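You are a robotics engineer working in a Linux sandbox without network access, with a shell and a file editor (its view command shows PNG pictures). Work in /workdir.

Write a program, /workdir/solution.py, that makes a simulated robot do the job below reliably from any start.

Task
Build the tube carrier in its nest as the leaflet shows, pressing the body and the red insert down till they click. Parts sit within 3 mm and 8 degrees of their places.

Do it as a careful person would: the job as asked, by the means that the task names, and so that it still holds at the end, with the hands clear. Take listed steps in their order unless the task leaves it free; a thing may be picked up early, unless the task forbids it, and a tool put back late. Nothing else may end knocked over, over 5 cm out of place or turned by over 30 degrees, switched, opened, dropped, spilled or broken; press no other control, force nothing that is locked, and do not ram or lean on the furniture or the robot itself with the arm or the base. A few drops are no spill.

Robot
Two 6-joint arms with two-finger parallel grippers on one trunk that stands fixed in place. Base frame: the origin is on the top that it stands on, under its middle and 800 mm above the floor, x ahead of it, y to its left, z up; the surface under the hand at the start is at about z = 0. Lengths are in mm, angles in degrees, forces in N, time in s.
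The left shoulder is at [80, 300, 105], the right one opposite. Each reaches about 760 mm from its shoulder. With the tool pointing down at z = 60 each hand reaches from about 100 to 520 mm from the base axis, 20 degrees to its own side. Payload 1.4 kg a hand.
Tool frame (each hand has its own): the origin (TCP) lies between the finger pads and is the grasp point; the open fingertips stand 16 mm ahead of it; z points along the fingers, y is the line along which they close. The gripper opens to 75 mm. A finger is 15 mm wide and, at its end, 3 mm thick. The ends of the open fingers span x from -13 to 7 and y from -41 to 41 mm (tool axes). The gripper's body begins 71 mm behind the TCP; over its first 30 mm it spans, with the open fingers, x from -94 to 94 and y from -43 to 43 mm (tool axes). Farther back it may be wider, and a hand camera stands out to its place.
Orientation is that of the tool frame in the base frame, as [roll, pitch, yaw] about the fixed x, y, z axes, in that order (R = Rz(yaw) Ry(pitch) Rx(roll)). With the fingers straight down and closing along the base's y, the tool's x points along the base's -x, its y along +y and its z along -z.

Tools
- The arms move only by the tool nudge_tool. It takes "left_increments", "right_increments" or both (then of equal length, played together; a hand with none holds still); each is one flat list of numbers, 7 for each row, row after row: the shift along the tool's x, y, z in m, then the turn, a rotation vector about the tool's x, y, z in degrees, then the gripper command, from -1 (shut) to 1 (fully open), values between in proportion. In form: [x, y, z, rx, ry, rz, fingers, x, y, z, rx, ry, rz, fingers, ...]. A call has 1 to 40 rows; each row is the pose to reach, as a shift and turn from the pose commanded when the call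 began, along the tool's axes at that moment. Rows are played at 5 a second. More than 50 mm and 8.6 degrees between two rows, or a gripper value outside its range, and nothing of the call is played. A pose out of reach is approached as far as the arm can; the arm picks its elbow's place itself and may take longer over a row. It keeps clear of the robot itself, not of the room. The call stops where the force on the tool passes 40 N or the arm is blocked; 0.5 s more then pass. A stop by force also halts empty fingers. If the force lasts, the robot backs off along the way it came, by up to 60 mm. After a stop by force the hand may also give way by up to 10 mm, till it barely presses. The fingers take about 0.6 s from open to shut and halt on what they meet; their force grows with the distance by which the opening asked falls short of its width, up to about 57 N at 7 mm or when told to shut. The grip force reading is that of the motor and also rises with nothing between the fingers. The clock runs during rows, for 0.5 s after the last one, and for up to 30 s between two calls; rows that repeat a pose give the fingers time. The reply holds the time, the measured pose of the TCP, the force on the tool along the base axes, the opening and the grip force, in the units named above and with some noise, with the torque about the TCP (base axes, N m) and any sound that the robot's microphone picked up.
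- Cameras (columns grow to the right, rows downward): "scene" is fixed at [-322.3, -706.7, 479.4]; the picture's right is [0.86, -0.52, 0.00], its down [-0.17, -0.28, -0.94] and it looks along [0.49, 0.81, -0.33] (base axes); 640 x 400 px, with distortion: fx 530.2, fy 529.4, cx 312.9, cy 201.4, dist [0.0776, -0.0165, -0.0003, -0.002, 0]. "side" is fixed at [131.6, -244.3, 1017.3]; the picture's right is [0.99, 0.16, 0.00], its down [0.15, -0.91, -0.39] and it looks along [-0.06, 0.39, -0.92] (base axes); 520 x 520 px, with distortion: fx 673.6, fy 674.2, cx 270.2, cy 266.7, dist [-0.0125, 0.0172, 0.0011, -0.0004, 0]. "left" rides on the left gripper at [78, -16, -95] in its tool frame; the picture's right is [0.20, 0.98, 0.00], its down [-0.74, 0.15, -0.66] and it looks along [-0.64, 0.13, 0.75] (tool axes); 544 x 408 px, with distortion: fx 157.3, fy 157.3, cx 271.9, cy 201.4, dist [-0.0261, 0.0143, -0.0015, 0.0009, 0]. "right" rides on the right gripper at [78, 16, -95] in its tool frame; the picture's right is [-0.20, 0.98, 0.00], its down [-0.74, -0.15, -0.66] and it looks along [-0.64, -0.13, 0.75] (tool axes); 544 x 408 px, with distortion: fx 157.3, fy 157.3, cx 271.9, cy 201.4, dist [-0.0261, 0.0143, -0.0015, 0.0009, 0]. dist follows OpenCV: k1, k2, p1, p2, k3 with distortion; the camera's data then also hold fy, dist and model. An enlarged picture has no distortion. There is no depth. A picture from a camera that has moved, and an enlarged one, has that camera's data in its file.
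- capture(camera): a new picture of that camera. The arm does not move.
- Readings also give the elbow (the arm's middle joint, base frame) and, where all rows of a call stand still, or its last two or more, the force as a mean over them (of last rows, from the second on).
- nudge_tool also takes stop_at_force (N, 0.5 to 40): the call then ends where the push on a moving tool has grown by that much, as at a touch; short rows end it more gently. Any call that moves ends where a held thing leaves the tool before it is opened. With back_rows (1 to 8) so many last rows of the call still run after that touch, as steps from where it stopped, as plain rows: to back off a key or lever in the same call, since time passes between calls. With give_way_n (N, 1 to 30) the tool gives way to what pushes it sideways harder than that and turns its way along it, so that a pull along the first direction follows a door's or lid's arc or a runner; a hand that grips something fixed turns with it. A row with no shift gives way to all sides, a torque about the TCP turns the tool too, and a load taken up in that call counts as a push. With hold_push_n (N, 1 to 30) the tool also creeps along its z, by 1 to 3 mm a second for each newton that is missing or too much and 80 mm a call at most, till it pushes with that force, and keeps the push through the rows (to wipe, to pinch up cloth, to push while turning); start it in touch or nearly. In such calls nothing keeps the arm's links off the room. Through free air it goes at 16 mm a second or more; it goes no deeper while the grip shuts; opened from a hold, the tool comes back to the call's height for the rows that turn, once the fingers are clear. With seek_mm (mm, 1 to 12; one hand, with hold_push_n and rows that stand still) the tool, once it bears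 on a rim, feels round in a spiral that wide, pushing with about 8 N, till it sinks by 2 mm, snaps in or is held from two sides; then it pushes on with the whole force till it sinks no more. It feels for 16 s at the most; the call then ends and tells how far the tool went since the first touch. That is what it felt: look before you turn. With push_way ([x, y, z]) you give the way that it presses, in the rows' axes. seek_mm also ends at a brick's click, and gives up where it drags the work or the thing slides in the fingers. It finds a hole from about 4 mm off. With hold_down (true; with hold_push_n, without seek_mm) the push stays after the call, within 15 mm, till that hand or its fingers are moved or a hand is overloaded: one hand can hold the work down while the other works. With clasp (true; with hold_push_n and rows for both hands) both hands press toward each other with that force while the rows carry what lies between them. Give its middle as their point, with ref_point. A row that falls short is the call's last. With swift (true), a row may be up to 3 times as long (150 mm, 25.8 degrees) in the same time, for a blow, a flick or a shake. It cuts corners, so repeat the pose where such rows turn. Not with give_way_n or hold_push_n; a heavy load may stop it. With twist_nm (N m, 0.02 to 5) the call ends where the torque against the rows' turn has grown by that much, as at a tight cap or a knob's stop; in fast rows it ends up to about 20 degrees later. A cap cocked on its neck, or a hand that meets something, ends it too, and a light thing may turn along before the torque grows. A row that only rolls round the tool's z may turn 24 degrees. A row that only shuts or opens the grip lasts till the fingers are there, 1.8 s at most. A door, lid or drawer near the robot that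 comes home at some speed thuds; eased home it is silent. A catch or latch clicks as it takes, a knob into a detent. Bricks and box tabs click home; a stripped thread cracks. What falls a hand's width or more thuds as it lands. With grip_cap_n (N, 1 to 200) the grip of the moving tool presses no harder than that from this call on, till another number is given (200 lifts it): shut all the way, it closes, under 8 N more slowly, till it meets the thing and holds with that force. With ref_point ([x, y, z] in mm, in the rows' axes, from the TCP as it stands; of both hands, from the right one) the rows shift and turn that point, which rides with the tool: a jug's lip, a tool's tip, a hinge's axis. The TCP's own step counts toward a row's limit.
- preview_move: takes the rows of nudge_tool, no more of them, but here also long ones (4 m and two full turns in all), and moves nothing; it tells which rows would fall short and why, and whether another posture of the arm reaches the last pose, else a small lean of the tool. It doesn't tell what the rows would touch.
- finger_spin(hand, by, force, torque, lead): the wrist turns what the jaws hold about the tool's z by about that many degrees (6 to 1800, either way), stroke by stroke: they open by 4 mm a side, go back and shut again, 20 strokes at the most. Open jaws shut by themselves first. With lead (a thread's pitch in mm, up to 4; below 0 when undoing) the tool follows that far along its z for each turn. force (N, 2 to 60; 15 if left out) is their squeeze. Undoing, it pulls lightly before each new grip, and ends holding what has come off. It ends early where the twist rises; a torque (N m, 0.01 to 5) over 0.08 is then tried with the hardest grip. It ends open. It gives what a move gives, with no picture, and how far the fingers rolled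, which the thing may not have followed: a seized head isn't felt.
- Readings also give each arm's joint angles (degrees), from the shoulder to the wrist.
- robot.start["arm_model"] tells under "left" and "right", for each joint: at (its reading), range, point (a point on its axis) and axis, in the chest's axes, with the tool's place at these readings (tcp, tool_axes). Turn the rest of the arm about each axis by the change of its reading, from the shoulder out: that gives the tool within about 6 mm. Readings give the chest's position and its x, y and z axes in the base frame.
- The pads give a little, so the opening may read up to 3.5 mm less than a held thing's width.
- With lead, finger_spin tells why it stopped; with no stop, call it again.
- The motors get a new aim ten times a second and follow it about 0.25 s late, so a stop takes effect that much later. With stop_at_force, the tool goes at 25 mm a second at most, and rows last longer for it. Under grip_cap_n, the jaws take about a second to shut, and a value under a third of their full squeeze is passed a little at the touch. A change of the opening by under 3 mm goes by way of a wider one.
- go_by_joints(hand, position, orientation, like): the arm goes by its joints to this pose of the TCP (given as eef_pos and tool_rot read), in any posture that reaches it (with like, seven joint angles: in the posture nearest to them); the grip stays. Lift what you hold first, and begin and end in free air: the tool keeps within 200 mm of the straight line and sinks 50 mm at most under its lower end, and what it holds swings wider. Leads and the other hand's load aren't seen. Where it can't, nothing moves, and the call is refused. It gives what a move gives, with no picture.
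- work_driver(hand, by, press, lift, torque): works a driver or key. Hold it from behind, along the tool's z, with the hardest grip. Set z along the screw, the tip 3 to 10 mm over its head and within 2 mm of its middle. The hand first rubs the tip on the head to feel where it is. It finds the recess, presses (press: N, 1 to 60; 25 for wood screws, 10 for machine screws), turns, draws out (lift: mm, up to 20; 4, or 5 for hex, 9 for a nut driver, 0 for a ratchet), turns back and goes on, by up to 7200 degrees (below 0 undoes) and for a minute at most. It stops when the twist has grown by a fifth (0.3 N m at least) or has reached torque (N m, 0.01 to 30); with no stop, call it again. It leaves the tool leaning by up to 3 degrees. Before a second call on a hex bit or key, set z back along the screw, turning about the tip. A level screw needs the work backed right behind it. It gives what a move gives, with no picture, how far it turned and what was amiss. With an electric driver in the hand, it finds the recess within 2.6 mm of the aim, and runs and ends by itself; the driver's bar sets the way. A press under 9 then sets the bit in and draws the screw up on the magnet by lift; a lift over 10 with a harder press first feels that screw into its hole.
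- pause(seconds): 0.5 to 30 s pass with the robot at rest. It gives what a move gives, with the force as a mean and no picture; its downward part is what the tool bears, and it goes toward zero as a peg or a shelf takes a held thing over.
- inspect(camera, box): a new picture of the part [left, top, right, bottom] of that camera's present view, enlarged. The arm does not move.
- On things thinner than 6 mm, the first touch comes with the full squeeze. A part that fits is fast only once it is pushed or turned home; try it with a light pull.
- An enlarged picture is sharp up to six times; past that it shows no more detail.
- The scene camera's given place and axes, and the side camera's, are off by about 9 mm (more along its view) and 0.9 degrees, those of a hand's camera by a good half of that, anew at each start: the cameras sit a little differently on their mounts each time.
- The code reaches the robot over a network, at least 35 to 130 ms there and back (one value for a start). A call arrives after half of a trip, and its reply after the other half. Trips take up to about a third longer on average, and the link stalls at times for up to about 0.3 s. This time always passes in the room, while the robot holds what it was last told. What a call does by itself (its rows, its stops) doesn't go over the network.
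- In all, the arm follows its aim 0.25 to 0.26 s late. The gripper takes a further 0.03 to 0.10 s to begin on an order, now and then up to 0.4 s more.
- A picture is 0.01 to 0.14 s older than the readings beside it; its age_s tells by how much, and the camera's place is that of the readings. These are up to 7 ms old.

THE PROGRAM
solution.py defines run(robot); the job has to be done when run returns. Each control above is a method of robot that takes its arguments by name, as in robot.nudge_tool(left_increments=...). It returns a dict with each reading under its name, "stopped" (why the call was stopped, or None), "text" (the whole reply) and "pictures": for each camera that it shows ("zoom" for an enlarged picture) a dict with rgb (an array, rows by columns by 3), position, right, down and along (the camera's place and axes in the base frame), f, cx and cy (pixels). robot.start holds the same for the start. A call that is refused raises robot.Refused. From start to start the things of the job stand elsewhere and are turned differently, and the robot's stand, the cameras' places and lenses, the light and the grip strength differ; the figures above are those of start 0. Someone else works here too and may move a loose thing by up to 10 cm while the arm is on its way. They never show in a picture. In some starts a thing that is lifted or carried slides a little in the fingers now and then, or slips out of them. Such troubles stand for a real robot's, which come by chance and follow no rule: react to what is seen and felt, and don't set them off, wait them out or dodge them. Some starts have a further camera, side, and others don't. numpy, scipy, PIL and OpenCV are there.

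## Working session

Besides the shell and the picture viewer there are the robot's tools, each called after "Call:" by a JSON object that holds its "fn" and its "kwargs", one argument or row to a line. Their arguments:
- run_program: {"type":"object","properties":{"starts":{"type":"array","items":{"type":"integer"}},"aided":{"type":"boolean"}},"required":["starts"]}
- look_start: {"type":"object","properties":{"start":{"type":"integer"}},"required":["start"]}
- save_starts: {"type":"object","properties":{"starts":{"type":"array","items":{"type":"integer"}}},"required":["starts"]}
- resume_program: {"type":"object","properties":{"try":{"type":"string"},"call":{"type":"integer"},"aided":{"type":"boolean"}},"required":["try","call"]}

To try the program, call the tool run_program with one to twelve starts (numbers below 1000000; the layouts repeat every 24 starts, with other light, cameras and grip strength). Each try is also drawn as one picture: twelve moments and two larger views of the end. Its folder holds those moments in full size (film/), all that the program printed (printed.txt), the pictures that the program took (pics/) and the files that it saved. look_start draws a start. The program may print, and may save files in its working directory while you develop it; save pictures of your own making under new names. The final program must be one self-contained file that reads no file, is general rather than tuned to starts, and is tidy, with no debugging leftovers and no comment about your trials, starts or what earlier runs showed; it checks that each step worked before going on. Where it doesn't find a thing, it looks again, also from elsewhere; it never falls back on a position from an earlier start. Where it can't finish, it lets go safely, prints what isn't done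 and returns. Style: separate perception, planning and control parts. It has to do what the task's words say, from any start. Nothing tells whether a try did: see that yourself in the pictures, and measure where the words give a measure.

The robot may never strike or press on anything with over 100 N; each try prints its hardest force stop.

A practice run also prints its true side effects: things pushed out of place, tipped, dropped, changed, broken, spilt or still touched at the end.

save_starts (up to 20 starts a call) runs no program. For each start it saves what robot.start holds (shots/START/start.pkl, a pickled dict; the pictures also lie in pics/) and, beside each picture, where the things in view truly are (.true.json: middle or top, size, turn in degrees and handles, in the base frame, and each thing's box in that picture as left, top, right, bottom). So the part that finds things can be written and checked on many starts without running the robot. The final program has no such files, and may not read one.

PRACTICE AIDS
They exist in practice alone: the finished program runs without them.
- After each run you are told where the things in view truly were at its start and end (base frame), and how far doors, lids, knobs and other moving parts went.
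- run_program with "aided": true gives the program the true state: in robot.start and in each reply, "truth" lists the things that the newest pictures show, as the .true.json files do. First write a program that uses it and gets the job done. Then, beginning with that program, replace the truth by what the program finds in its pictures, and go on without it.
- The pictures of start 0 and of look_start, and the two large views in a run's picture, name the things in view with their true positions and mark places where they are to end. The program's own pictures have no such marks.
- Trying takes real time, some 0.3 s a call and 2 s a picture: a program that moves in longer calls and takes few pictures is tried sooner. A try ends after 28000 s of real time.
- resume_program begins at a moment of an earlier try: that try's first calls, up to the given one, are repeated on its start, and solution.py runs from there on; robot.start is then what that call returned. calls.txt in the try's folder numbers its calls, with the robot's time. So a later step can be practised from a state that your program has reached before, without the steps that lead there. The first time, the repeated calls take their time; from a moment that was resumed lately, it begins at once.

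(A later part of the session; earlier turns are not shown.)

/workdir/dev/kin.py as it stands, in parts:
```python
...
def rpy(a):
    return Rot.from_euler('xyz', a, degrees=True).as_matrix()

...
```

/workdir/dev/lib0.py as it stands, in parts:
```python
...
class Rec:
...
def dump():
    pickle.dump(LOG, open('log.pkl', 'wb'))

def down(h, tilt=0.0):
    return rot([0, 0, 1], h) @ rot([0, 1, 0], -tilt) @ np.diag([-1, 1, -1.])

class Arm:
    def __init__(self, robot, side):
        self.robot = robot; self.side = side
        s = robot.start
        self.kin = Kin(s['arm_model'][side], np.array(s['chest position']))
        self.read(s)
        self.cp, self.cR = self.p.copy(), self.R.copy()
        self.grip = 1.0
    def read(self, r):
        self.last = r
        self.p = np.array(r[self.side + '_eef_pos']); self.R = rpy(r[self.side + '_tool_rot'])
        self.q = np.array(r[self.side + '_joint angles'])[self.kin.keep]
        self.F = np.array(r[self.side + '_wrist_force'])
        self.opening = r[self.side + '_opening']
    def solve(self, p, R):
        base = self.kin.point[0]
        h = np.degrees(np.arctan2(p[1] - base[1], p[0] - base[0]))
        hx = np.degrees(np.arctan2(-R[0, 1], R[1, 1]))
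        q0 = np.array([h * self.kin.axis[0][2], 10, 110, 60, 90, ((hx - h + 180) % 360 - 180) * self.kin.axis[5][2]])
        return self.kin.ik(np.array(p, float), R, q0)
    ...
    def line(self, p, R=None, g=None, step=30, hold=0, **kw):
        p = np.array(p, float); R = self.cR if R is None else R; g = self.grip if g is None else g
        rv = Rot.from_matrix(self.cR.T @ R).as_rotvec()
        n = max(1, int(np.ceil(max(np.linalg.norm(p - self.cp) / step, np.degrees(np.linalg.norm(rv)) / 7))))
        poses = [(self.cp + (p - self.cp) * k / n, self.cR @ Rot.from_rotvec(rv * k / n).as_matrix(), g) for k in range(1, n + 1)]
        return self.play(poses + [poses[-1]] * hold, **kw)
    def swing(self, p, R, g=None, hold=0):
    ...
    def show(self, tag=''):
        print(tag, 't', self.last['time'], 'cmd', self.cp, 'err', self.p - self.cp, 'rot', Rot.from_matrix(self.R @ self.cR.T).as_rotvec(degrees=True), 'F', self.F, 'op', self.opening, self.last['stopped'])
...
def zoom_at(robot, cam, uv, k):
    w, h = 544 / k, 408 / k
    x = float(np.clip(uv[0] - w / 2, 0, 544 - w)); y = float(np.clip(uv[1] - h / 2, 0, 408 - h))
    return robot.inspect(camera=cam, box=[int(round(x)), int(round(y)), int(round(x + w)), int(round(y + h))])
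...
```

View /workdir/dev/a.png

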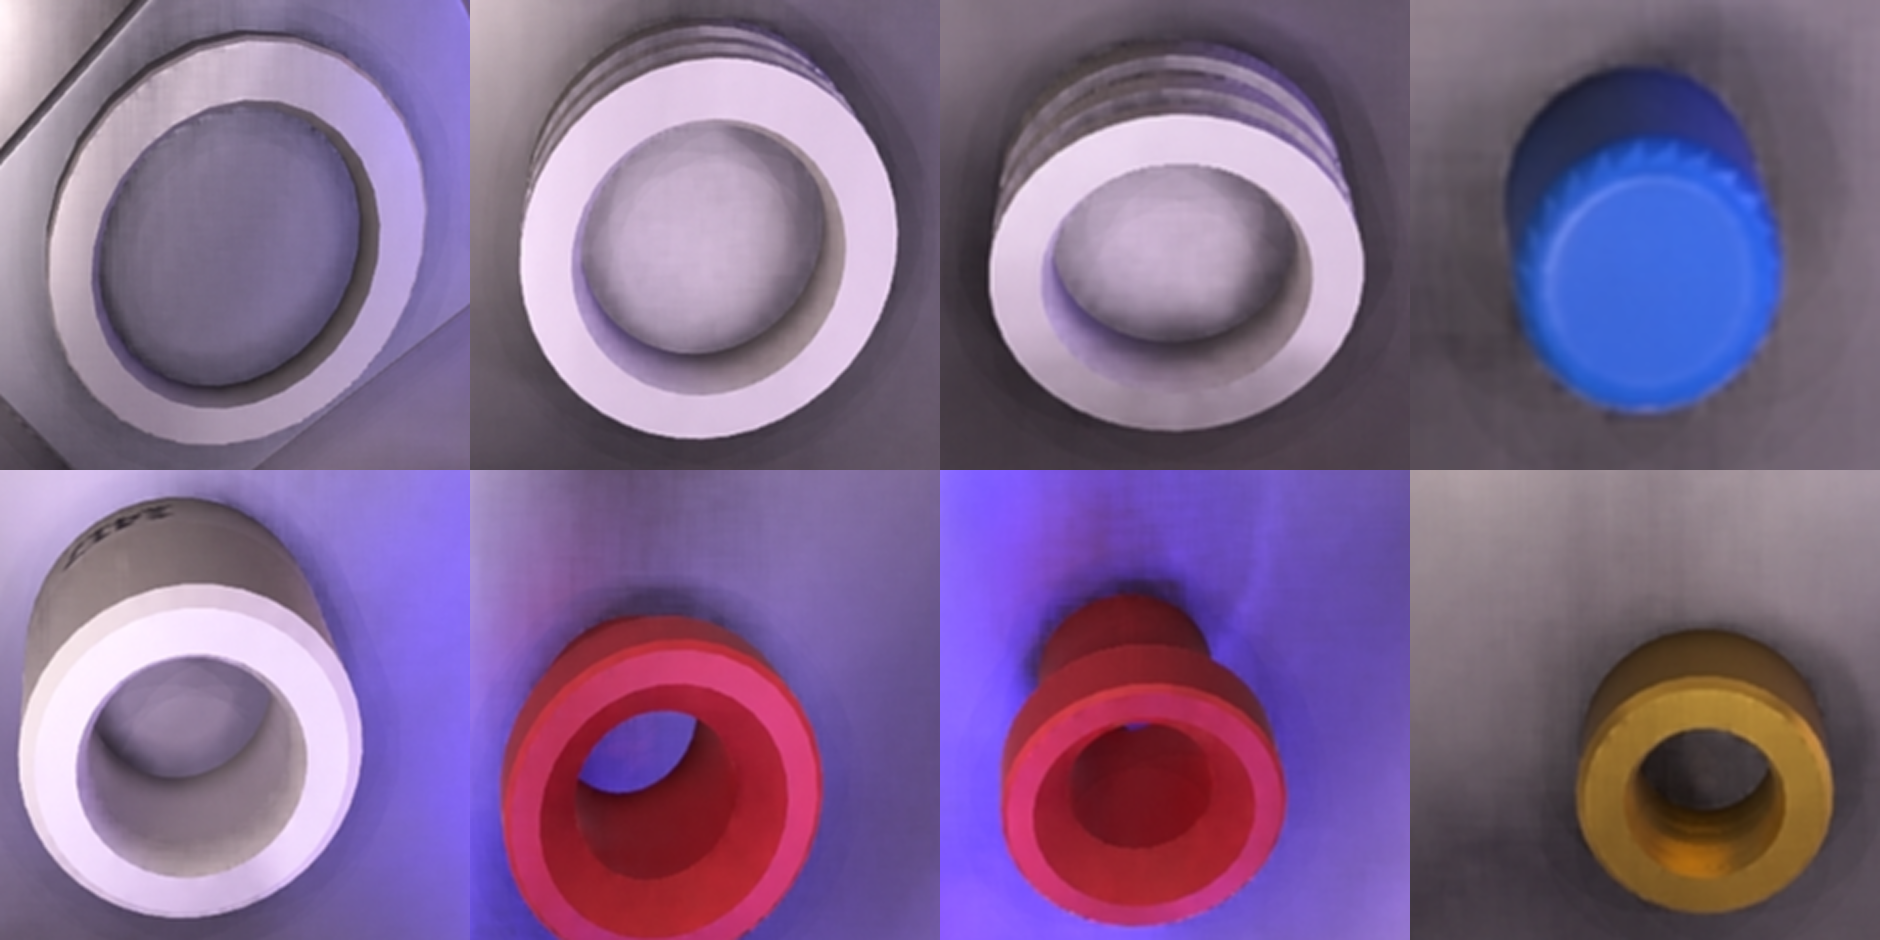

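```bash
cd /workdir; python3 - <<'EOF'
import sys; sys.path.insert(0,'/workdir/dev')
from kin import *
import pickle
np.set_printoptions(precision=3, suppress=True, linewidth=200)
for s in range(0,24,3):
    d=pickle.load(open(f'/workdir/shots/{s}/start.pkl','rb'))
    for side in ['left','right']:
        p=d['pictures'][side]; R=rpy(d[side+'_tool_rot'])
        print(s,side,R.T@(p['position']-d[side+'_eef_pos']),R.T@p['along'],R.T@p['right'],p['f'],p['cx'],p['cy'],p['dist'][:2],p['rgb'].shape)
EOF
cat > dev/fit0.py <<'EOF'
import numpy as np, cv2
from scipy.ndimage import gaussian_filter1d
from scipy.spatial.transform import Rotation as Rot

def unit(v):
    return v / np.linalg.norm(v, axis=-1, keepdims=True)

class View:
    def __init__(self, pic):
        self.rgb = pic['rgb']; self.img = pic['rgb'].astype(np.float32)
        self.pos = np.array(pic['position'], float)
        u, _, vt = np.linalg.svd(np.array([pic['right'], pic['down'], pic['along']], float))
        self.R = u @ vt
        self.f = pic['f']; self.c = np.array([pic['cx'], pic['cy']])
    def project(self, P):
        Q = (P - self.pos) @ self.R.T
        return Q[..., :2] / Q[..., 2:] * self.f + self.c
    def jac(self, P):
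        Q = (P - self.pos) @ self.R.T
        return self.f * (self.R[None, :2] - (Q[:, :2] / Q[:, 2:])[:, :, None] * self.R[2]) / Q[:, 2, None, None]
    def ray(self, uv):
        return unit(np.r_[(np.array(uv) - self.c) / self.f, 1] @ self.R)

def inside(profile, r, z):
    res = np.zeros(r.shape, bool)
    for (r0, z0), (r1, z1) in zip(profile, np.roll(profile, -1, 0)):
        if z0 != z1:
            res ^= ((z0 > z) != (z1 > z)) & (r < r0 + (z - z0) * (r1 - r0) / (z1 - z0))
    return res

def samples(view, profile, c, a, n=120, use=None):
    """returns P, tangent, radial, index of the profile's corner (or -1-i for silhouette of the side i)"""
    profile = np.array(profile, float)
    e = view.pos - c; ez = e @ a; e1 = unit(e - ez * a); e2 = np.cross(a, e1); er = e @ e1
    th = (np.arange(n) + .5) * 2 * np.pi / n
    rad = np.cos(th)[:, None] * e1 + np.sin(th)[:, None] * e2
    P, T, Rr, I = [], [], [], []
    for i, (r, z) in enumerate(profile):
        if r > 0 and (use is None or i in use):
            P.append(c + z * a + r * rad); T.append(np.cross(a, rad)); Rr.append(rad); I.append(np.full(n, i))
        r1, z1 = profile[(i + 1) % len(profile)]
        if r1 == r and z1 > z + 3 and er > r > 0:
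            zs = np.arange(z + .5, z1 - .4, .7)
            for s in (-1, 1):
                t = np.arccos(r / er); u = np.cos(t) * e1 + s * np.sin(t) * e2
                P.append(c + r * u + zs[:, None] * a); T.append(np.tile(a, (len(zs), 1))); Rr.append(np.tile(u, (len(zs), 1))); I.append(np.full(len(zs), i + 100))
    P, T, Rr, I = map(np.concatenate, (P, T, Rr, I))
    d = unit(view.pos - P)
    Q = P[:, None] + d[:, None] * np.geomspace(.4, 60, 60)[None, :, None] - c
    z = Q @ a; r = np.linalg.norm(Q - z[..., None] * a, axis=-1)
    ok = ~inside(profile, r + 1e-3 * (I >= 100)[:, None], z).any(1)
    return P[ok], T[ok], Rr[ok], I[ok]

def edges(view, uv, nrm, reach):
    s = np.arange(-reach - 3, reach + 3.01, .5)
    tan = nrm[:, ::-1] * [1, -1]
    prof = 0
    for t in (-1.5, 0, 1.5):
        g = (uv[:, None] + s[None, :, None] * nrm[:, None] + t * tan[:, None]).astype(np.float32)
        prof = prof + cv2.remap(view.img, g[..., 0], g[..., 1], cv2.INTER_LINEAR, borderMode=cv2.BORDER_REPLICATE) / 3
    g = np.linalg.norm(gaussian_filter1d(prof, 1.4, axis=1, order=1), axis=2) * 2
    m = g[:, 1:-1]
    peak = (m > g[:, :-2]) & (m >= g[:, 2:])
    sub = .25 * (g[:, 2:] - g[:, :-2]) / np.maximum(2 * m - g[:, 2:] - g[:, :-2], 1e-6)
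    off = s[1:-1] + np.where(peak, sub, 0)
    st = m * m / (m * m + 25.)
    sc = np.where(peak, st * np.exp(-.5 * (off / (.5 * reach)) ** 2), 0)
    k = sc.argmax(1); ix = np.arange(len(uv))
    h, w = view.img.shape[:2]
    inimg = (uv > 3).all(1) & (uv < [w - 4, h - 4]).all(1)
    return off[ix, k], np.where((sc[ix, k] > .05) & inimg, st[ix, k], 0)

def linearize(view, profile, c, a, reach, use=None):
    P, T, Rr, I = samples(view, profile, c, a, use=use)
    J = view.jac(P); uv = view.project(P)
    t = unit(np.einsum('nij,nj->ni', J, T)); nrm = t[:, ::-1] * [1, -1]
    off, w = edges(view, uv, nrm, reach)
    G = np.einsum('ni,nij->nj', nrm, J)
    return P, Rr, I, G, off, w, uv, nrm

def draw(view, profile, c, a, k=3, use=None, size=None):
    P, Rr, I, G, off, w, uv, nrm = linearize(view, profile, c, a, 2, use)
    lo = uv.min(0); hi = uv.max(0); mid = (lo + hi) / 2; half = (hi - lo).max() / 2 + 8
    size = size or 470; k = size / (2 * half)
    M = np.array([[k, 0, size / 2 - k * mid[0]], [0, k, size / 2 - k * mid[1]]])
    im = cv2.warpAffine(view.rgb[:, :, ::-1], M, (size, size), flags=cv2.INTER_CUBIC)
    for p, o, ww in zip(uv, off, w):
        q = M @ np.r_[p, 1]
        cv2.circle(im, (int(q[0] * 16), int(q[1] * 16)), 16, (0, 255, 0) if ww > .3 and abs(o) < .7 else (0, 255, 255), -1, cv2.LINE_AA, 4)
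    return im
EOF
cat > dev/geo.py <<'EOF'
import sys; sys.path.insert(0,'/workdir/dev')
from fit0 import *
import pickle
np.set_printoptions(precision=2, suppress=True, linewidth=200)
def coarse(view, profile, c, a, span=60, use=None, scales=(.94,.96,.98,1,1.02,1.04,1.06)):
    g = cv2.GaussianBlur(np.log(view.img + 20), (0, 0), 1.5)
    gx = cv2.Sobel(g, cv2.CV_32F, 1, 0) / 8; gy = cv2.Sobel(g, cv2.CV_32F, 0, 1) / 8
    A, B, C = (gx * gx).sum(2), (gy * gy).sum(2), (gx * gy).sum(2)
    n = A + B + .02 ** 2
    F1, F2 = (A - B) / n, 2 * C / n
    best = None
    pad = span + 300
    F1 = cv2.copyMakeBorder(F1, pad, pad, pad, pad, cv2.BORDER_CONSTANT); F2 = cv2.copyMakeBorder(F2, pad, pad, pad, pad, cv2.BORDER_CONSTANT)
    for s in scales:
        cs = view.pos + (c - view.pos) * s
        P, T, Rr, I = samples(view, profile, cs, a, 60, use)
        t = unit(np.einsum('nij,nj->ni', view.jac(P), T)); uv = np.round(view.project(P)).astype(int) + pad
        S = 0
        for (u, v), (tx, ty) in zip(uv, t):
            S = S + F1[v - span:v + span + 1, u - span:u + span + 1] * (ty * ty - tx * tx) - F2[v - span:v + span + 1, u - span:u + span + 1] * 2 * tx * ty
        S = S / len(P)
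        j, i = np.unravel_index(S.argmax(), S.shape)
        if best is None or S.max() > best[0]:
            depth = (cs - view.pos) @ view.R[2]
            best = (S.max(), cs + (view.R[0] * (i - span) + view.R[1] * (j - span)) * depth / view.f)
    return best

def joint(views, poses, make, par, free, use=None, its=(8,8,6,6,5,4,4,3,3,3,2,2,2,2), fixaxis=None):
    par = dict(par)
    for it, reach in enumerate(its):
        prof = np.array(make(**par), float)
        dprof = [np.array(make(**{**par, k: par[k] + 1})) - prof for k in free]
        N = 6 * len(views) + len(free)
        H = np.zeros((N, N)); b = np.zeros(N); rms = []
        for j, (v, (c, a)) in enumerate(zip(views, poses)):
            P, Rr, I, G, off, w, uv, nrm = linearize(v, prof, c, a, reach, use)
            w = w / (1 + (off / (.3 * reach)) ** 2) ** 2
            A = np.zeros((len(P), N))
            A[:, 6 * j:6 * j + 3] = G; A[:, 6 * j + 3:6 * j + 6] = np.cross(P - c, G)
            for k, dp in enumerate(dprof):
                A[:, 6 * len(views) + k] = (G * Rr).sum(1) * dp[I % 100, 0] + (G @ a) * dp[I % 100, 1]
            H += A.T @ (A * w[:, None]); b += A.T @ (w * off)
            H[6 * j + 3:6 * j + 6, 6 * j + 3:6 * j + 6] += np.outer(a, a) * 1e6 + np.eye(3) * (1e9 if fixaxis and fixaxis[j] else 100)
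            rms.append(np.sqrt((w * off ** 2).sum() / w.sum()))
        H += np.diag([.01] * (6 * len(views)) + [1e8 if it < 2 else 1] * len(free))
        x = np.linalg.solve(H, b)
        poses = [(c + x[6 * j:6 * j + 3], Rot.from_rotvec(x[6 * j + 3:6 * j + 6]).apply(a)) for j, (c, a) in enumerate(poses)]
        for k, name in enumerate(free):
            par[name] += x[6 * len(views) + k]
    return poses, par, np.array(rms)

MODELS = dict(
 nest=(lambda R, r, h: [(r, -h), (R, -h), (R, 0), (r, 0)], dict(R=26., r=19.5, h=5.), ['r', 'h'], 11),
 foot=(lambda R, r, H, d, g, z1, z2, z3, z4: [(0, -H), (R, -H), (R, -z4), (g, -z4), (g, -z3), (R, -z3), (R, -z2), (g, -z2), (g, -z1), (R, -z1), (R, 0), (r, 0), (r, -d), (0, -d)], dict(R=18.5, r=12.7, H=17., d=8.5, g=16.5, z1=2., z2=5., z3=8., z4=12.), ['r', 'H', 'd','g','z1','z2','z3','z4'], 17),
 ring=(lambda R, r, H, c, k: [(r + k, -H), (R - c, -H), (R, c - H), (R, -c), (R - c, 0), (r + k, 0), (r, -k), (r, k - H)], dict(R=12., r=6.7, H=12., c=.9, k=.8), ['r', 'H', 'c', 'k'], 12),
 capsule=(lambda R, H, c: [(0, -H), (R - c, -H), (R, c - H), (R, -c), (R - c, 0), (0, 0)], dict(R=6., H=12., c=1.), ['H', 'c'], 12),
 body=(lambda R, H, c, cz, r, d: [(0, -H), (R, -H), (R, -cz), (R - c, 0), (r, 0), (r, -d), (0, -d)], dict(R=16.5, H=29., c=1.5, cz=1.5, r=10.7, d=22.), ['H', 'c', 'cz', 'r', 'd'], 29),
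 insert=(lambda R, H, c, h, s, m, b, d, k: [(b, -H), (s - k, -H), (s, k - H), (s, -h), (R, -h), (R, -c), (R - c, 0), (m, 0), (b, -d)], dict(R=13.5, H=28., c=.8, h=9., s=9.6, m=10.3, b=7., d=8., k=1.), ['H', 'c', 'h', 's', 'm', 'b', 'd'], 28),
)
if __name__ == '__main__':
    L = pickle.load(open('/workdir/runs/006_start4/log.pkl', 'rb'))
    L2 = pickle.load(open('/workdir/runs/005_start4/log.pkl', 'rb'))
    T = {t['name'].split()[-1]: np.array(t['centre']) for t in L[0][2]['truth']}
    T['nest'] = np.array([180, 132, 6.])
    idx = dict(nest=[5, 8, 11, 14], foot=[19, 22, 25, 28], capsule=[33, 36, 39], body=[44, 47, 50, 53], insert=[58, 61, 64], ring=[69, 72, 75])
    idx2 = dict(nest=[], foot=[3], ring=[4, 11, 12], capsule=[5, 12], body=[6], insert=[14])
    out = []
    for name, (make, par, free, top) in MODELS.items():
        views = [View(L[i][2]['pictures']['zoom']) for i in idx[name]] + [View(L2[i][2]['pictures']['zoom']) for i in idx2[name]]
        a = np.array([0, 0, 1.])
        poses = [(coarse(v, make(**par), np.r_[T[name][:2], top], a, span=110)[1], a) for v in views]
        poses, par, rms = joint(views, poses, make, par, free, fixaxis=[v.f > 2000 for v in views])
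        print(name, {k: round(float(v), 2) for k, v in par.items()}, rms)
        for c, a in poses: print('    ', c, np.degrees(a[:2]))
        out += [draw(views[j], make(**par), *poses[j], size=380) for j in (1, -1)]
    cv2.imwrite('/workdir/dev/a.png', np.vstack([np.hstack(out[i:i + 4]) for i in range(0, 12, 4)]))
EOF
python3 dev/geo.py
```

```text
0 left [ 77.519 -15.992 -93.947] [-0.643  0.133  0.754] [ 0.202  0.979 -0.   ] 157.3 271.9 201.4 [-0.026  0.014] (408, 544, 3)
0 right [ 77.785  15.932 -95.01 ] [-0.643 -0.134  0.754] [-0.204  0.979  0.   ] 157.3 271.9 201.4 [-0.026  0.014] (408, 544, 3)
3 left [ 78.586 -16.236 -93.911] [-0.643  0.133  0.754] [0.203 0.979 0.   ] 157.3 271.9 201.4 [-0.026  0.014] (408, 544, 3)
3 right [ 77.962  16.364 -95.204] [-0.644 -0.134  0.753] [-0.203  0.979  0.   ] 157.3 271.9 201.4 [-0.026  0.014] (408, 544, 3)
6 left [ 77.934 -15.824 -92.899] [-0.643  0.135  0.754] [0.205 0.979 0.   ] 157.3 271.9 201.4 [-0.026  0.014] (408, 544, 3)
6 right [ 77.445  16.297 -94.952] [-0.644 -0.133  0.753] [-0.201  0.98   0.001] 157.3 271.9 201.4 [-0.026  0.014] (408, 544, 3)
9 left [ 77.256 -15.629 -94.118] [-0.644  0.134  0.754] [ 0.203  0.979 -0.   ] 157.3 271.9 201.4 [-0.026  0.014] (408, 544, 3)
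9 right [ 77.382  15.997 -94.894] [-0.643 -0.133  0.754] [-0.202  0.979 -0.   ] 157.3 271.9 201.4 [-0.026  0.014] (408, 544, 3)
12 left [ 77.854 -15.428 -94.005] [-0.642  0.134  0.755] [ 0.204  0.979 -0.   ] 157.3 271.9 201.4 [-0.026  0.014] (408, 544, 3)
12 right [ 77.924  16.627 -95.035] [-0.643 -0.134  0.754] [-0.203  0.979  0.001] 157.3 271.9 201.4 [-0.026  0.014] (408, 544, 3)
15 left [ 77.524 -16.228 -93.985] [-0.643  0.133  0.754] [ 0.202  0.979 -0.   ] 157.3 271.9 201.4 [-0.026  0.014] (408, 544, 3)
15 right [ 77.769  16.169 -95.131] [-0.642 -0.133  0.755] [-0.203  0.979  0.   ] 157.3 271.9 201.4 [-0.026  0.014] (408, 544, 3)
18 left [ 78.335 -15.889 -93.75 ] [-0.641  0.134  0.755] [ 0.204  0.979 -0.002] 157.3 271.9 201.4 [-0.026  0.014] (408, 544, 3)
18 right [ 77.711  16.384 -95.089] [-0.642 -0.132  0.755] [-0.203  0.979 -0.001] 157.3 271.9 201.4 [-0.026  0.014] (408, 544, 3)
21 left [ 77.051 -15.933 -94.211] [-0.643  0.134  0.754] [0.204 0.979 0.   ] 157.3 271.9 201.4 [-0.026  0.014] (408, 544, 3)
21 right [ 77.316  15.996 -94.736] [-0.644 -0.132  0.754] [-0.202  0.979 -0.001] 157.3 271.9 201.4 [-0.026  0.014] (408, 544, 3)
nest {'R': 26.0, 'r': 19.71, 'h': 5.61} [0.27 0.3  0.39 0.3 ]
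     [181.32 147.43  18.95] [2.99 0.65]
     [183.39 147.4   17.73] [2.74 0.74]
     [185.64 147.36  14.18] [-2.2  -1.33]
     [181.91 148.35  16.47] [2.7  0.42]
foot {'R': 18.5, 'r': 13.42, 'H': 15.29, 'd': 9.82, 'g': 16.45, 'z1': 2.18, 'z2': 5.16, 'z3': 7.61, 'z4': 11.78} [0.24 0.27 0.31 0.28 0.32]
     [231.57  41.72  21.35] [2.39 0.51]
     [233.24  41.24  20.59] [2.46 0.74]
     [233.97  41.35  21.72] [2.28 0.67]
     [232.57  41.41  19.85] [2.73 0.51]
     [226.19  52.74  52.99] [-0.  0.]
ring {'R': 12.0, 'r': 6.82, 'H': 12.49, 'c': 0.8, 'k': 0.75} [0.25 0.24 0.26 0.21 0.27 0.27]
     [57.18 67.74 16.4 ] [ 2.89 -0.38]
     [58.96 66.93 16.49] [ 2.79 -0.27]
     [57.69 68.53 15.82] [ 2.69 -1.09]
     [56.88 73.4  28.15] [-0. -0.]
     [82.92 59.52 21.25] [-0. -0.]
     [84.55 64.46 22.88] [ 0. -0.]
capsule {'R': 6.0, 'H': 12.57, 'c': 0.87} [0.27 0.28 0.28 0.24 0.29]
     [110.69 138.82  13.48] [ 2.39 -0.77]
     [112.9  138.55  13.57] [1.81 0.81]
     [114.   138.04  12.78] [ 3.55 -1.27]
     [123.04 145.08   8.37] [ 0. -0.]
     [133.67 118.23  15.38] [-0.  0.]
body {'R': 16.5, 'H': 28.82, 'c': 1.53, 'cz': 1.52, 'r': 11.02, 'd': 22.52} [0.15 0.2  0.24 0.19 0.19]
     [226.46 236.8   28.81] [2.74 1.27]
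     [228.6  237.27  29.19] [2.61 1.34]
     [228.44 237.31  29.73] [1.68 1.02]
     [228.17 237.25  28.71] [2.37 1.32]
     [228.96 246.24  42.15] [-0. -0.]
insert {'R': 13.5, 'H': 28.02, 'c': 0.59, 'h': 8.07, 's': 9.41, 'm': 10.48, 'b': 7.07, 'd': 5.05, 'k': 1.0} [0.15 0.16 0.16 0.44]
     [197.28 338.6   28.72] [1.35 1.95]
     [198.65 340.14  28.65] [1.24 1.9 ]
     [198.56 340.85  29.83] [1.19 1.92]
     [206.23 324.8   30.3 ] [-0. -0.]
```

View /workdir/dev/a.png

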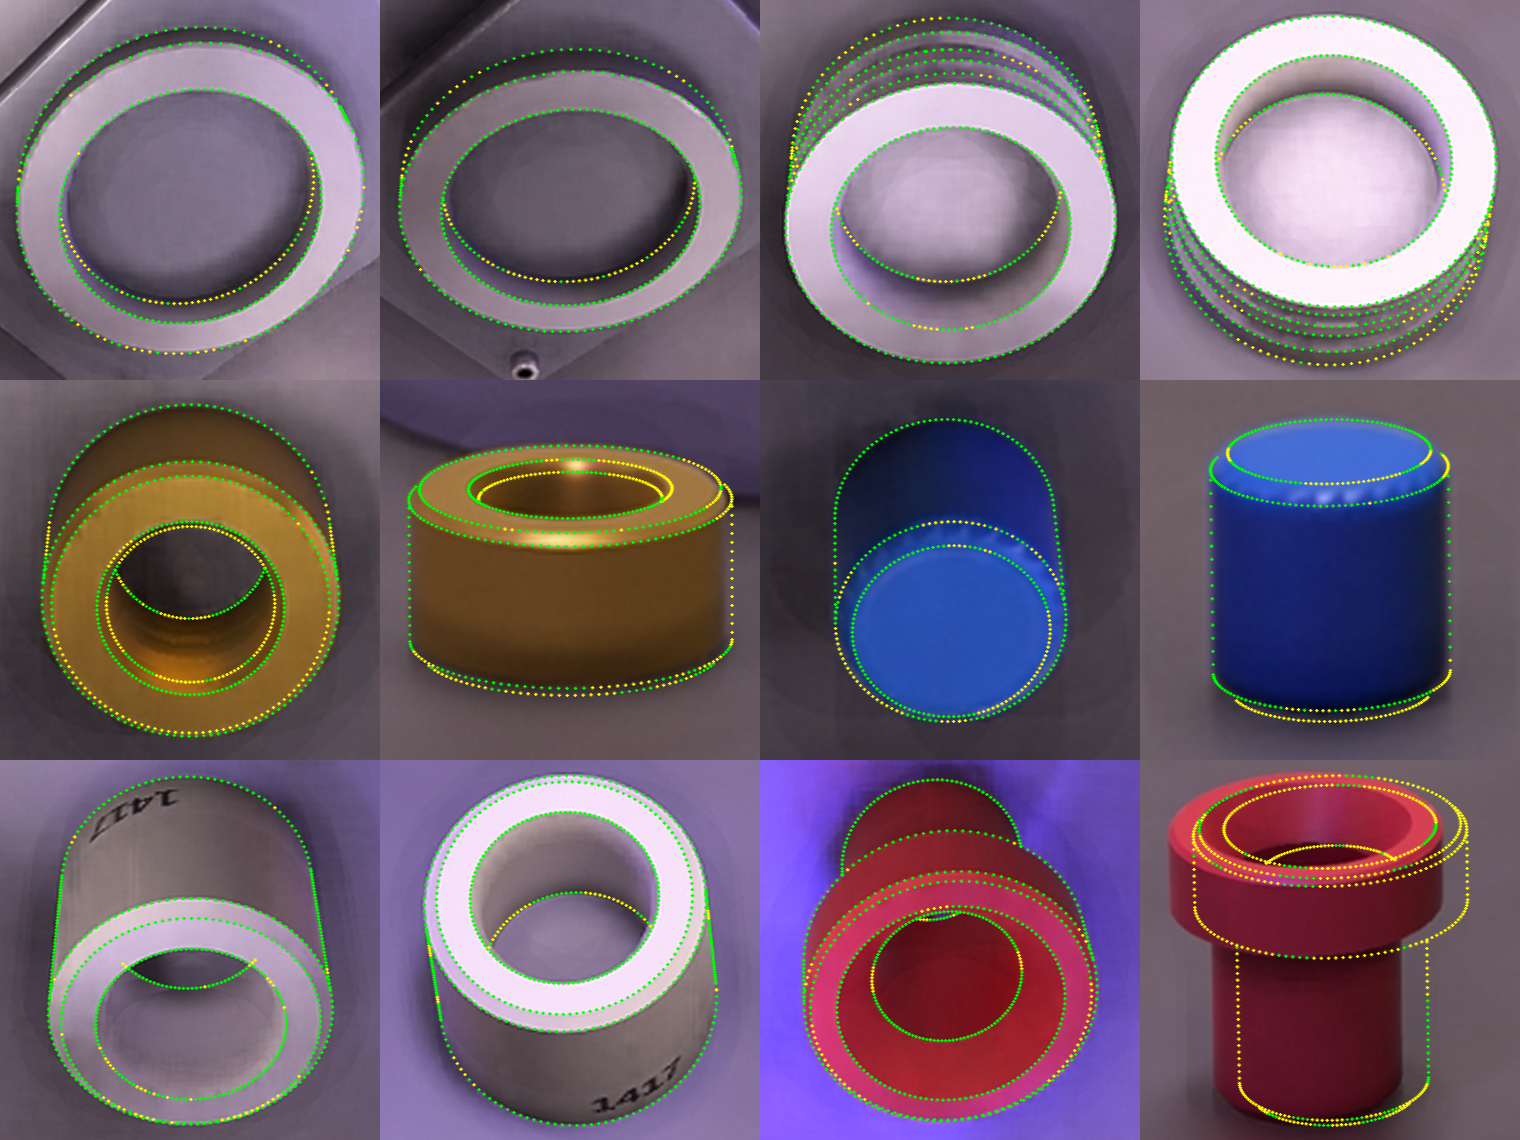

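```bash
cd /workdir; cat > dev/e3.py <<'EOF'
def run(robot):
    robot = Rec(robot)
    try:
        go(robot)
    finally:
        dump()
def extra(r):
    return [l for l in r['text'].split('\n') if not l.startswith(('left_', 'right_', 'time', 'chest', 'left joints allow'))]
def go(robot):
    L = Arm(robot, 'left')
    T = {t['name'].split()[-1]: np.array(t['centre']) for t in robot.start['truth']}
    c = T['body']
    h = -20
    L.swing([c[0] + 10, c[1], 100], down(h))
    L.line([c[0] + 10, c[1], 62], hold=1)
    r = robot.capture(camera='left')
    uv = project(r['pictures']['left'], c)[0]
    for ax in range(3):
        for sg, n in [(1, 4), (-1, 8), (1, 4)]:
            for i in range(n):
                L.line(L.cp + L.cR[:, ax] * sg * 1.0)
                zoom_at(robot, 'left', uv, 5)
    for i in range(2):
        robot.pause(seconds=2)
        zoom_at(robot, 'left', uv, 5)
    # side views of the fingers
    L.line([c[0] + 10, c[1], 100])
    cam = robot.start['pictures']['scene']['position']
    p = np.array([230, 440, 100.])
    hh = np.degrees(np.arctan2(cam[1] - p[1], cam[0] - p[0])) - 90
    L.swing(p, down(hh)); L.show()
    L.line([p[0], p[1], 60], hold=1)
    def look(half):
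        r = robot.capture(camera='scene')
        uv = project(r['pictures']['scene'], L.p + [0, 0, 0 if half < 40 else 30])[0]
        robot.inspect(camera='scene', box=[int(uv[0] - half * 1.6), int(uv[1] - half), int(uv[0] + half * 1.6), int(uv[1] + half)])
    look(34); look(80)
    L.line(L.cp, g=-1, hold=4); look(34)
    L.line([p[0], p[1], 35], hold=1); L.show()
    r = L.line([p[0], p[1], -5], step=2, stop_at_force=4); L.show(); print(extra(r))
    look(34)
    r = robot.nudge_tool(left_increments=[0, 0, 0, 0, 0, 0, -1] * 3); L.read(r); L.show(); print(extra(r))
    for i in range(8):
        r = robot.nudge_tool(left_increments=[0, 0, 0.002, 0, 0, 0, -1] * 3); L.read(r); L.show(); print(extra(r), r.get('left_mean force'))
    look(34)
    r = robot.nudge_tool(left_increments=[0, 0, -0.04, 0, 0, 0, -1] * 3); L.read(r); L.show(); print(extra(r))
EOF
cat dev/kin.py dev/lib0.py dev/e3.py > solution.py
```

```text
(no output)
```

Call:
{"fn": "run_program", "kwargs": {
  "starts": [4],
  "aided": true
}}

```text
start 4: the program ran to its end; ended at 71 s after 129 calls; force stops 0; side effects: none; picture: runs/007_start4/film.png
truly, at the start (base frame, mm): ribbed carrier foot middle [231.0, 44.0, 9.0], turned 74.0 degrees; brass ballast ring middle [53.0, 68.0, 6.0], turned 151.0 degrees; blue chip capsule middle [111.0, 142.0, 6.0], turned -144.0 degrees; numbered carrier body middle [222.0, 241.0, 15.0], turned 166.0 degrees; red funnel insert middle [190.0, 342.0, 14.0], turned -19.0 degrees; carrier leaflet middle [408.0, 328.0, 133.0], turned -92.0 degrees; blue plug middle [377.0, -293.0, 7.0], turned -90.0 degrees; red plug middle [377.0, -227.0, 7.0], turned -90.0 degrees; red plug middle [377.0, -163.0, 7.0], turned -90.0 degrees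; red lead middle [250.0, -195.0, 3.0]; green plug middle [377.0, -97.0, 7.0], turned -90.0 degrees; green plug middle [377.0, -33.0, 7.0], turned -90.0 degrees; green lead middle [250.0, -65.0, 3.0]
truly, at the end (base frame, mm): ribbed carrier foot middle [231.0, 44.0, 9.0], turned 74.0 degrees; brass ballast ring middle [53.0, 68.0, 6.0], turned 151.0 degrees; blue chip capsule middle [111.0, 142.0, 6.0], turned -144.0 degrees; numbered carrier body middle [222.0, 241.0, 15.0], turned 166.0 degrees; red funnel insert middle [190.0, 342.0, 14.0], turned -19.0 degrees; blue plug middle [377.0, -293.0, 7.0], turned -90.0 degrees; red plug middle [377.0, -227.0, 7.0], turned -90.0 degrees; red plug middle [377.0, -163.0, 7.0], turned -90.0 degrees; carrier leaflet middle [408.0, 328.0, 133.0], turned -92.0 degrees; red lead middle [250.0, -195.0, 3.0]; green plug middle [377.0, -97.0, 7.0], turned -90.0 degrees; green plug middle [377.0, -33.0, 7.0], turned -90.0 degrees; green lead middle [250.0, -65.0, 3.0]
 t 51.4 cmd [230. 440. 100.] err [-2.   0.5 -2.1] rot [-0.04  0.22 -0.06] F [ 1.5 -0.2  0.7] op 75.1 None
 t 56.0 cmd [230. 440.  35.] err [-0.6  0.5  2. ] rot [ 0.26 -0.18 -0.06] F [0.9 0.5 0.5] op 0.2 None
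 t 59.4 cmd [230. 440.  -5.] err [-1.5 -0.2 20.4] rot [ 0.12  0.07 -0.06] F [-0.3  0.9  0. ] op 0.2 stopped in row 14 (left hand): the force on the tool changed by as much as was asked; the commanded pose now lies on the row's line, as far along as the tool got
["stopped in row 14 (left hand): the force on the tool changed by as much as was asked; the commanded pose now lies on the row's line, as far along as the tool got"]
 t 60.7 cmd [230. 440.  -5.] err [-1.5 -0.2 20.4] rot [ 0.12  0.07 -0.06] F [ 1.  -0.2  0.4] op 0.2 None
[]
 t 61.9 cmd [230. 440.  -5.] err [-1.2 -0.2 20.1] rot [ 0.12  0.07 -0.06] F [-1.2 -0.1  1.9] op 0.2 None
[] [-0.59, 0.21, 2.43]
 t 63.0 cmd [230. 440.  -5.] err [-1.1 -0.4 20. ] rot [ 0.12  0.07 -0.06] F [0.2 0.2 2.7] op 0.2 None
[] [-0.23, -0.35, 3.15]
 t 64.2 cmd [230. 440.  -5.] err [-1.2 -0.3 20. ] rot [ 0.12  0.07 -0.06] F [-0.3 -0.6  5.6] op 0.2 None
[] [-0.16, -0.02, 4.31]
 t 65.4 cmd [230. 440.  -5.] err [-1.2 -0.2 19.9] rot [ 0.12  0.07 -0.06] F [-0.7 -0.5  6.9] op 0.2 None
[] [-0.24, -0.49, 6.43]
 t 66.5 cmd [230. 440.  -5.] err [-1.   0.1 20. ] rot [ 0.15  0.16 -0.06] F [-0.9 -0.3  8.9] op 0.2 None
[] [0.4, -1.05, 8.84]
 t 67.7 cmd [230. 440.  -5.] err [-1.1  0.2 19.9] rot [ 0.15  0.16 -0.06] F [ 1.2 -1.  10.7] op 0.2 None
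[] [-0.01, -1.5, 11.12]
 t 68.9 cmd [230. 440.  -5.] err [-1.3  0.5 19.9] rot [0.15 0.16 0.04] F [ 1.  -1.9 13. ] op 0.2 None
[] [-0.15, -1.83, 12.43]
 t 70.1 cmd [230. 440.  -5.] err [-1.4  0.6 19.8] rot [0.15 0.16 0.04] F [ 0.6 -2.  14.6] op 0.2 None
[] [0.18, -2.21, 14.45]
 t 71.4 cmd [230. 440.  -5.] err [-0.3 -0.3 41.5] rot [-0.08  0.44 -0.06] F [-0.2  1.2  0.2] op 0.2 None
[]
```

```bash
cd /workdir; python3 - <<'EOF'
import sys; sys.path.insert(0,'/workdir/dev')
from geo import *
from kin import *
L=pickle.load(open('runs/007_start4/log.pkl','rb'))
make=MODELS['body'][0]; par=dict(R=16.5,H=29,c=1.5,cz=1.5,r=11,d=22.5)
pose=None; cmd=np.zeros(3); p0=None
for i,(n,kw,r) in enumerate(L):
    if n=='nudge_tool' and len(kw['left_increments'])==7 and p0 is not None: cmd+=np.array(kw['left_increments'][:3])*1000
    if n=='inspect' and kw['camera']=='left':
        v=View(r['pictures']['zoom']); a=np.array([0,0,1.])
        if pose is None:
            pose=(coarse(v,make(**par),np.array([222,241,29.]),a,span=110)[1],a)
        poses,_,rms=joint([v],[pose],make,par,[],its=(8,6,4,3,2,2,2))
        pose=poses[0]
        p=np.array(r['left_eef_pos']); R=rpy(r['left_tool_rot'])
        if p0 is None: p0,R0,c0=p,R,pose[0]
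        print(cmd, 'read',R0.T@(p-p0),'slip',-R0.T@(pose[0]-c0),np.degrees(pose[1][:2]),r['left_joint angles'])
ims=[r['pictures']['zoom']['rgb'][:396,:,::-1] for n,kw,r in L if n=='inspect' and kw['camera']=='scene']
ims=[np.clip(255*(i/255.)**0.55,0,255).astype('uint8') for i in ims]
cv2.imwrite('dev/a.png',np.vstack([np.hstack(ims[:2]),np.hstack(ims[2:4])]))
EOF
```

```text
Traceback (most recent call last):
  File "<stdin>", line 15, in <module>
KeyError: 'left_eef_pos'
```

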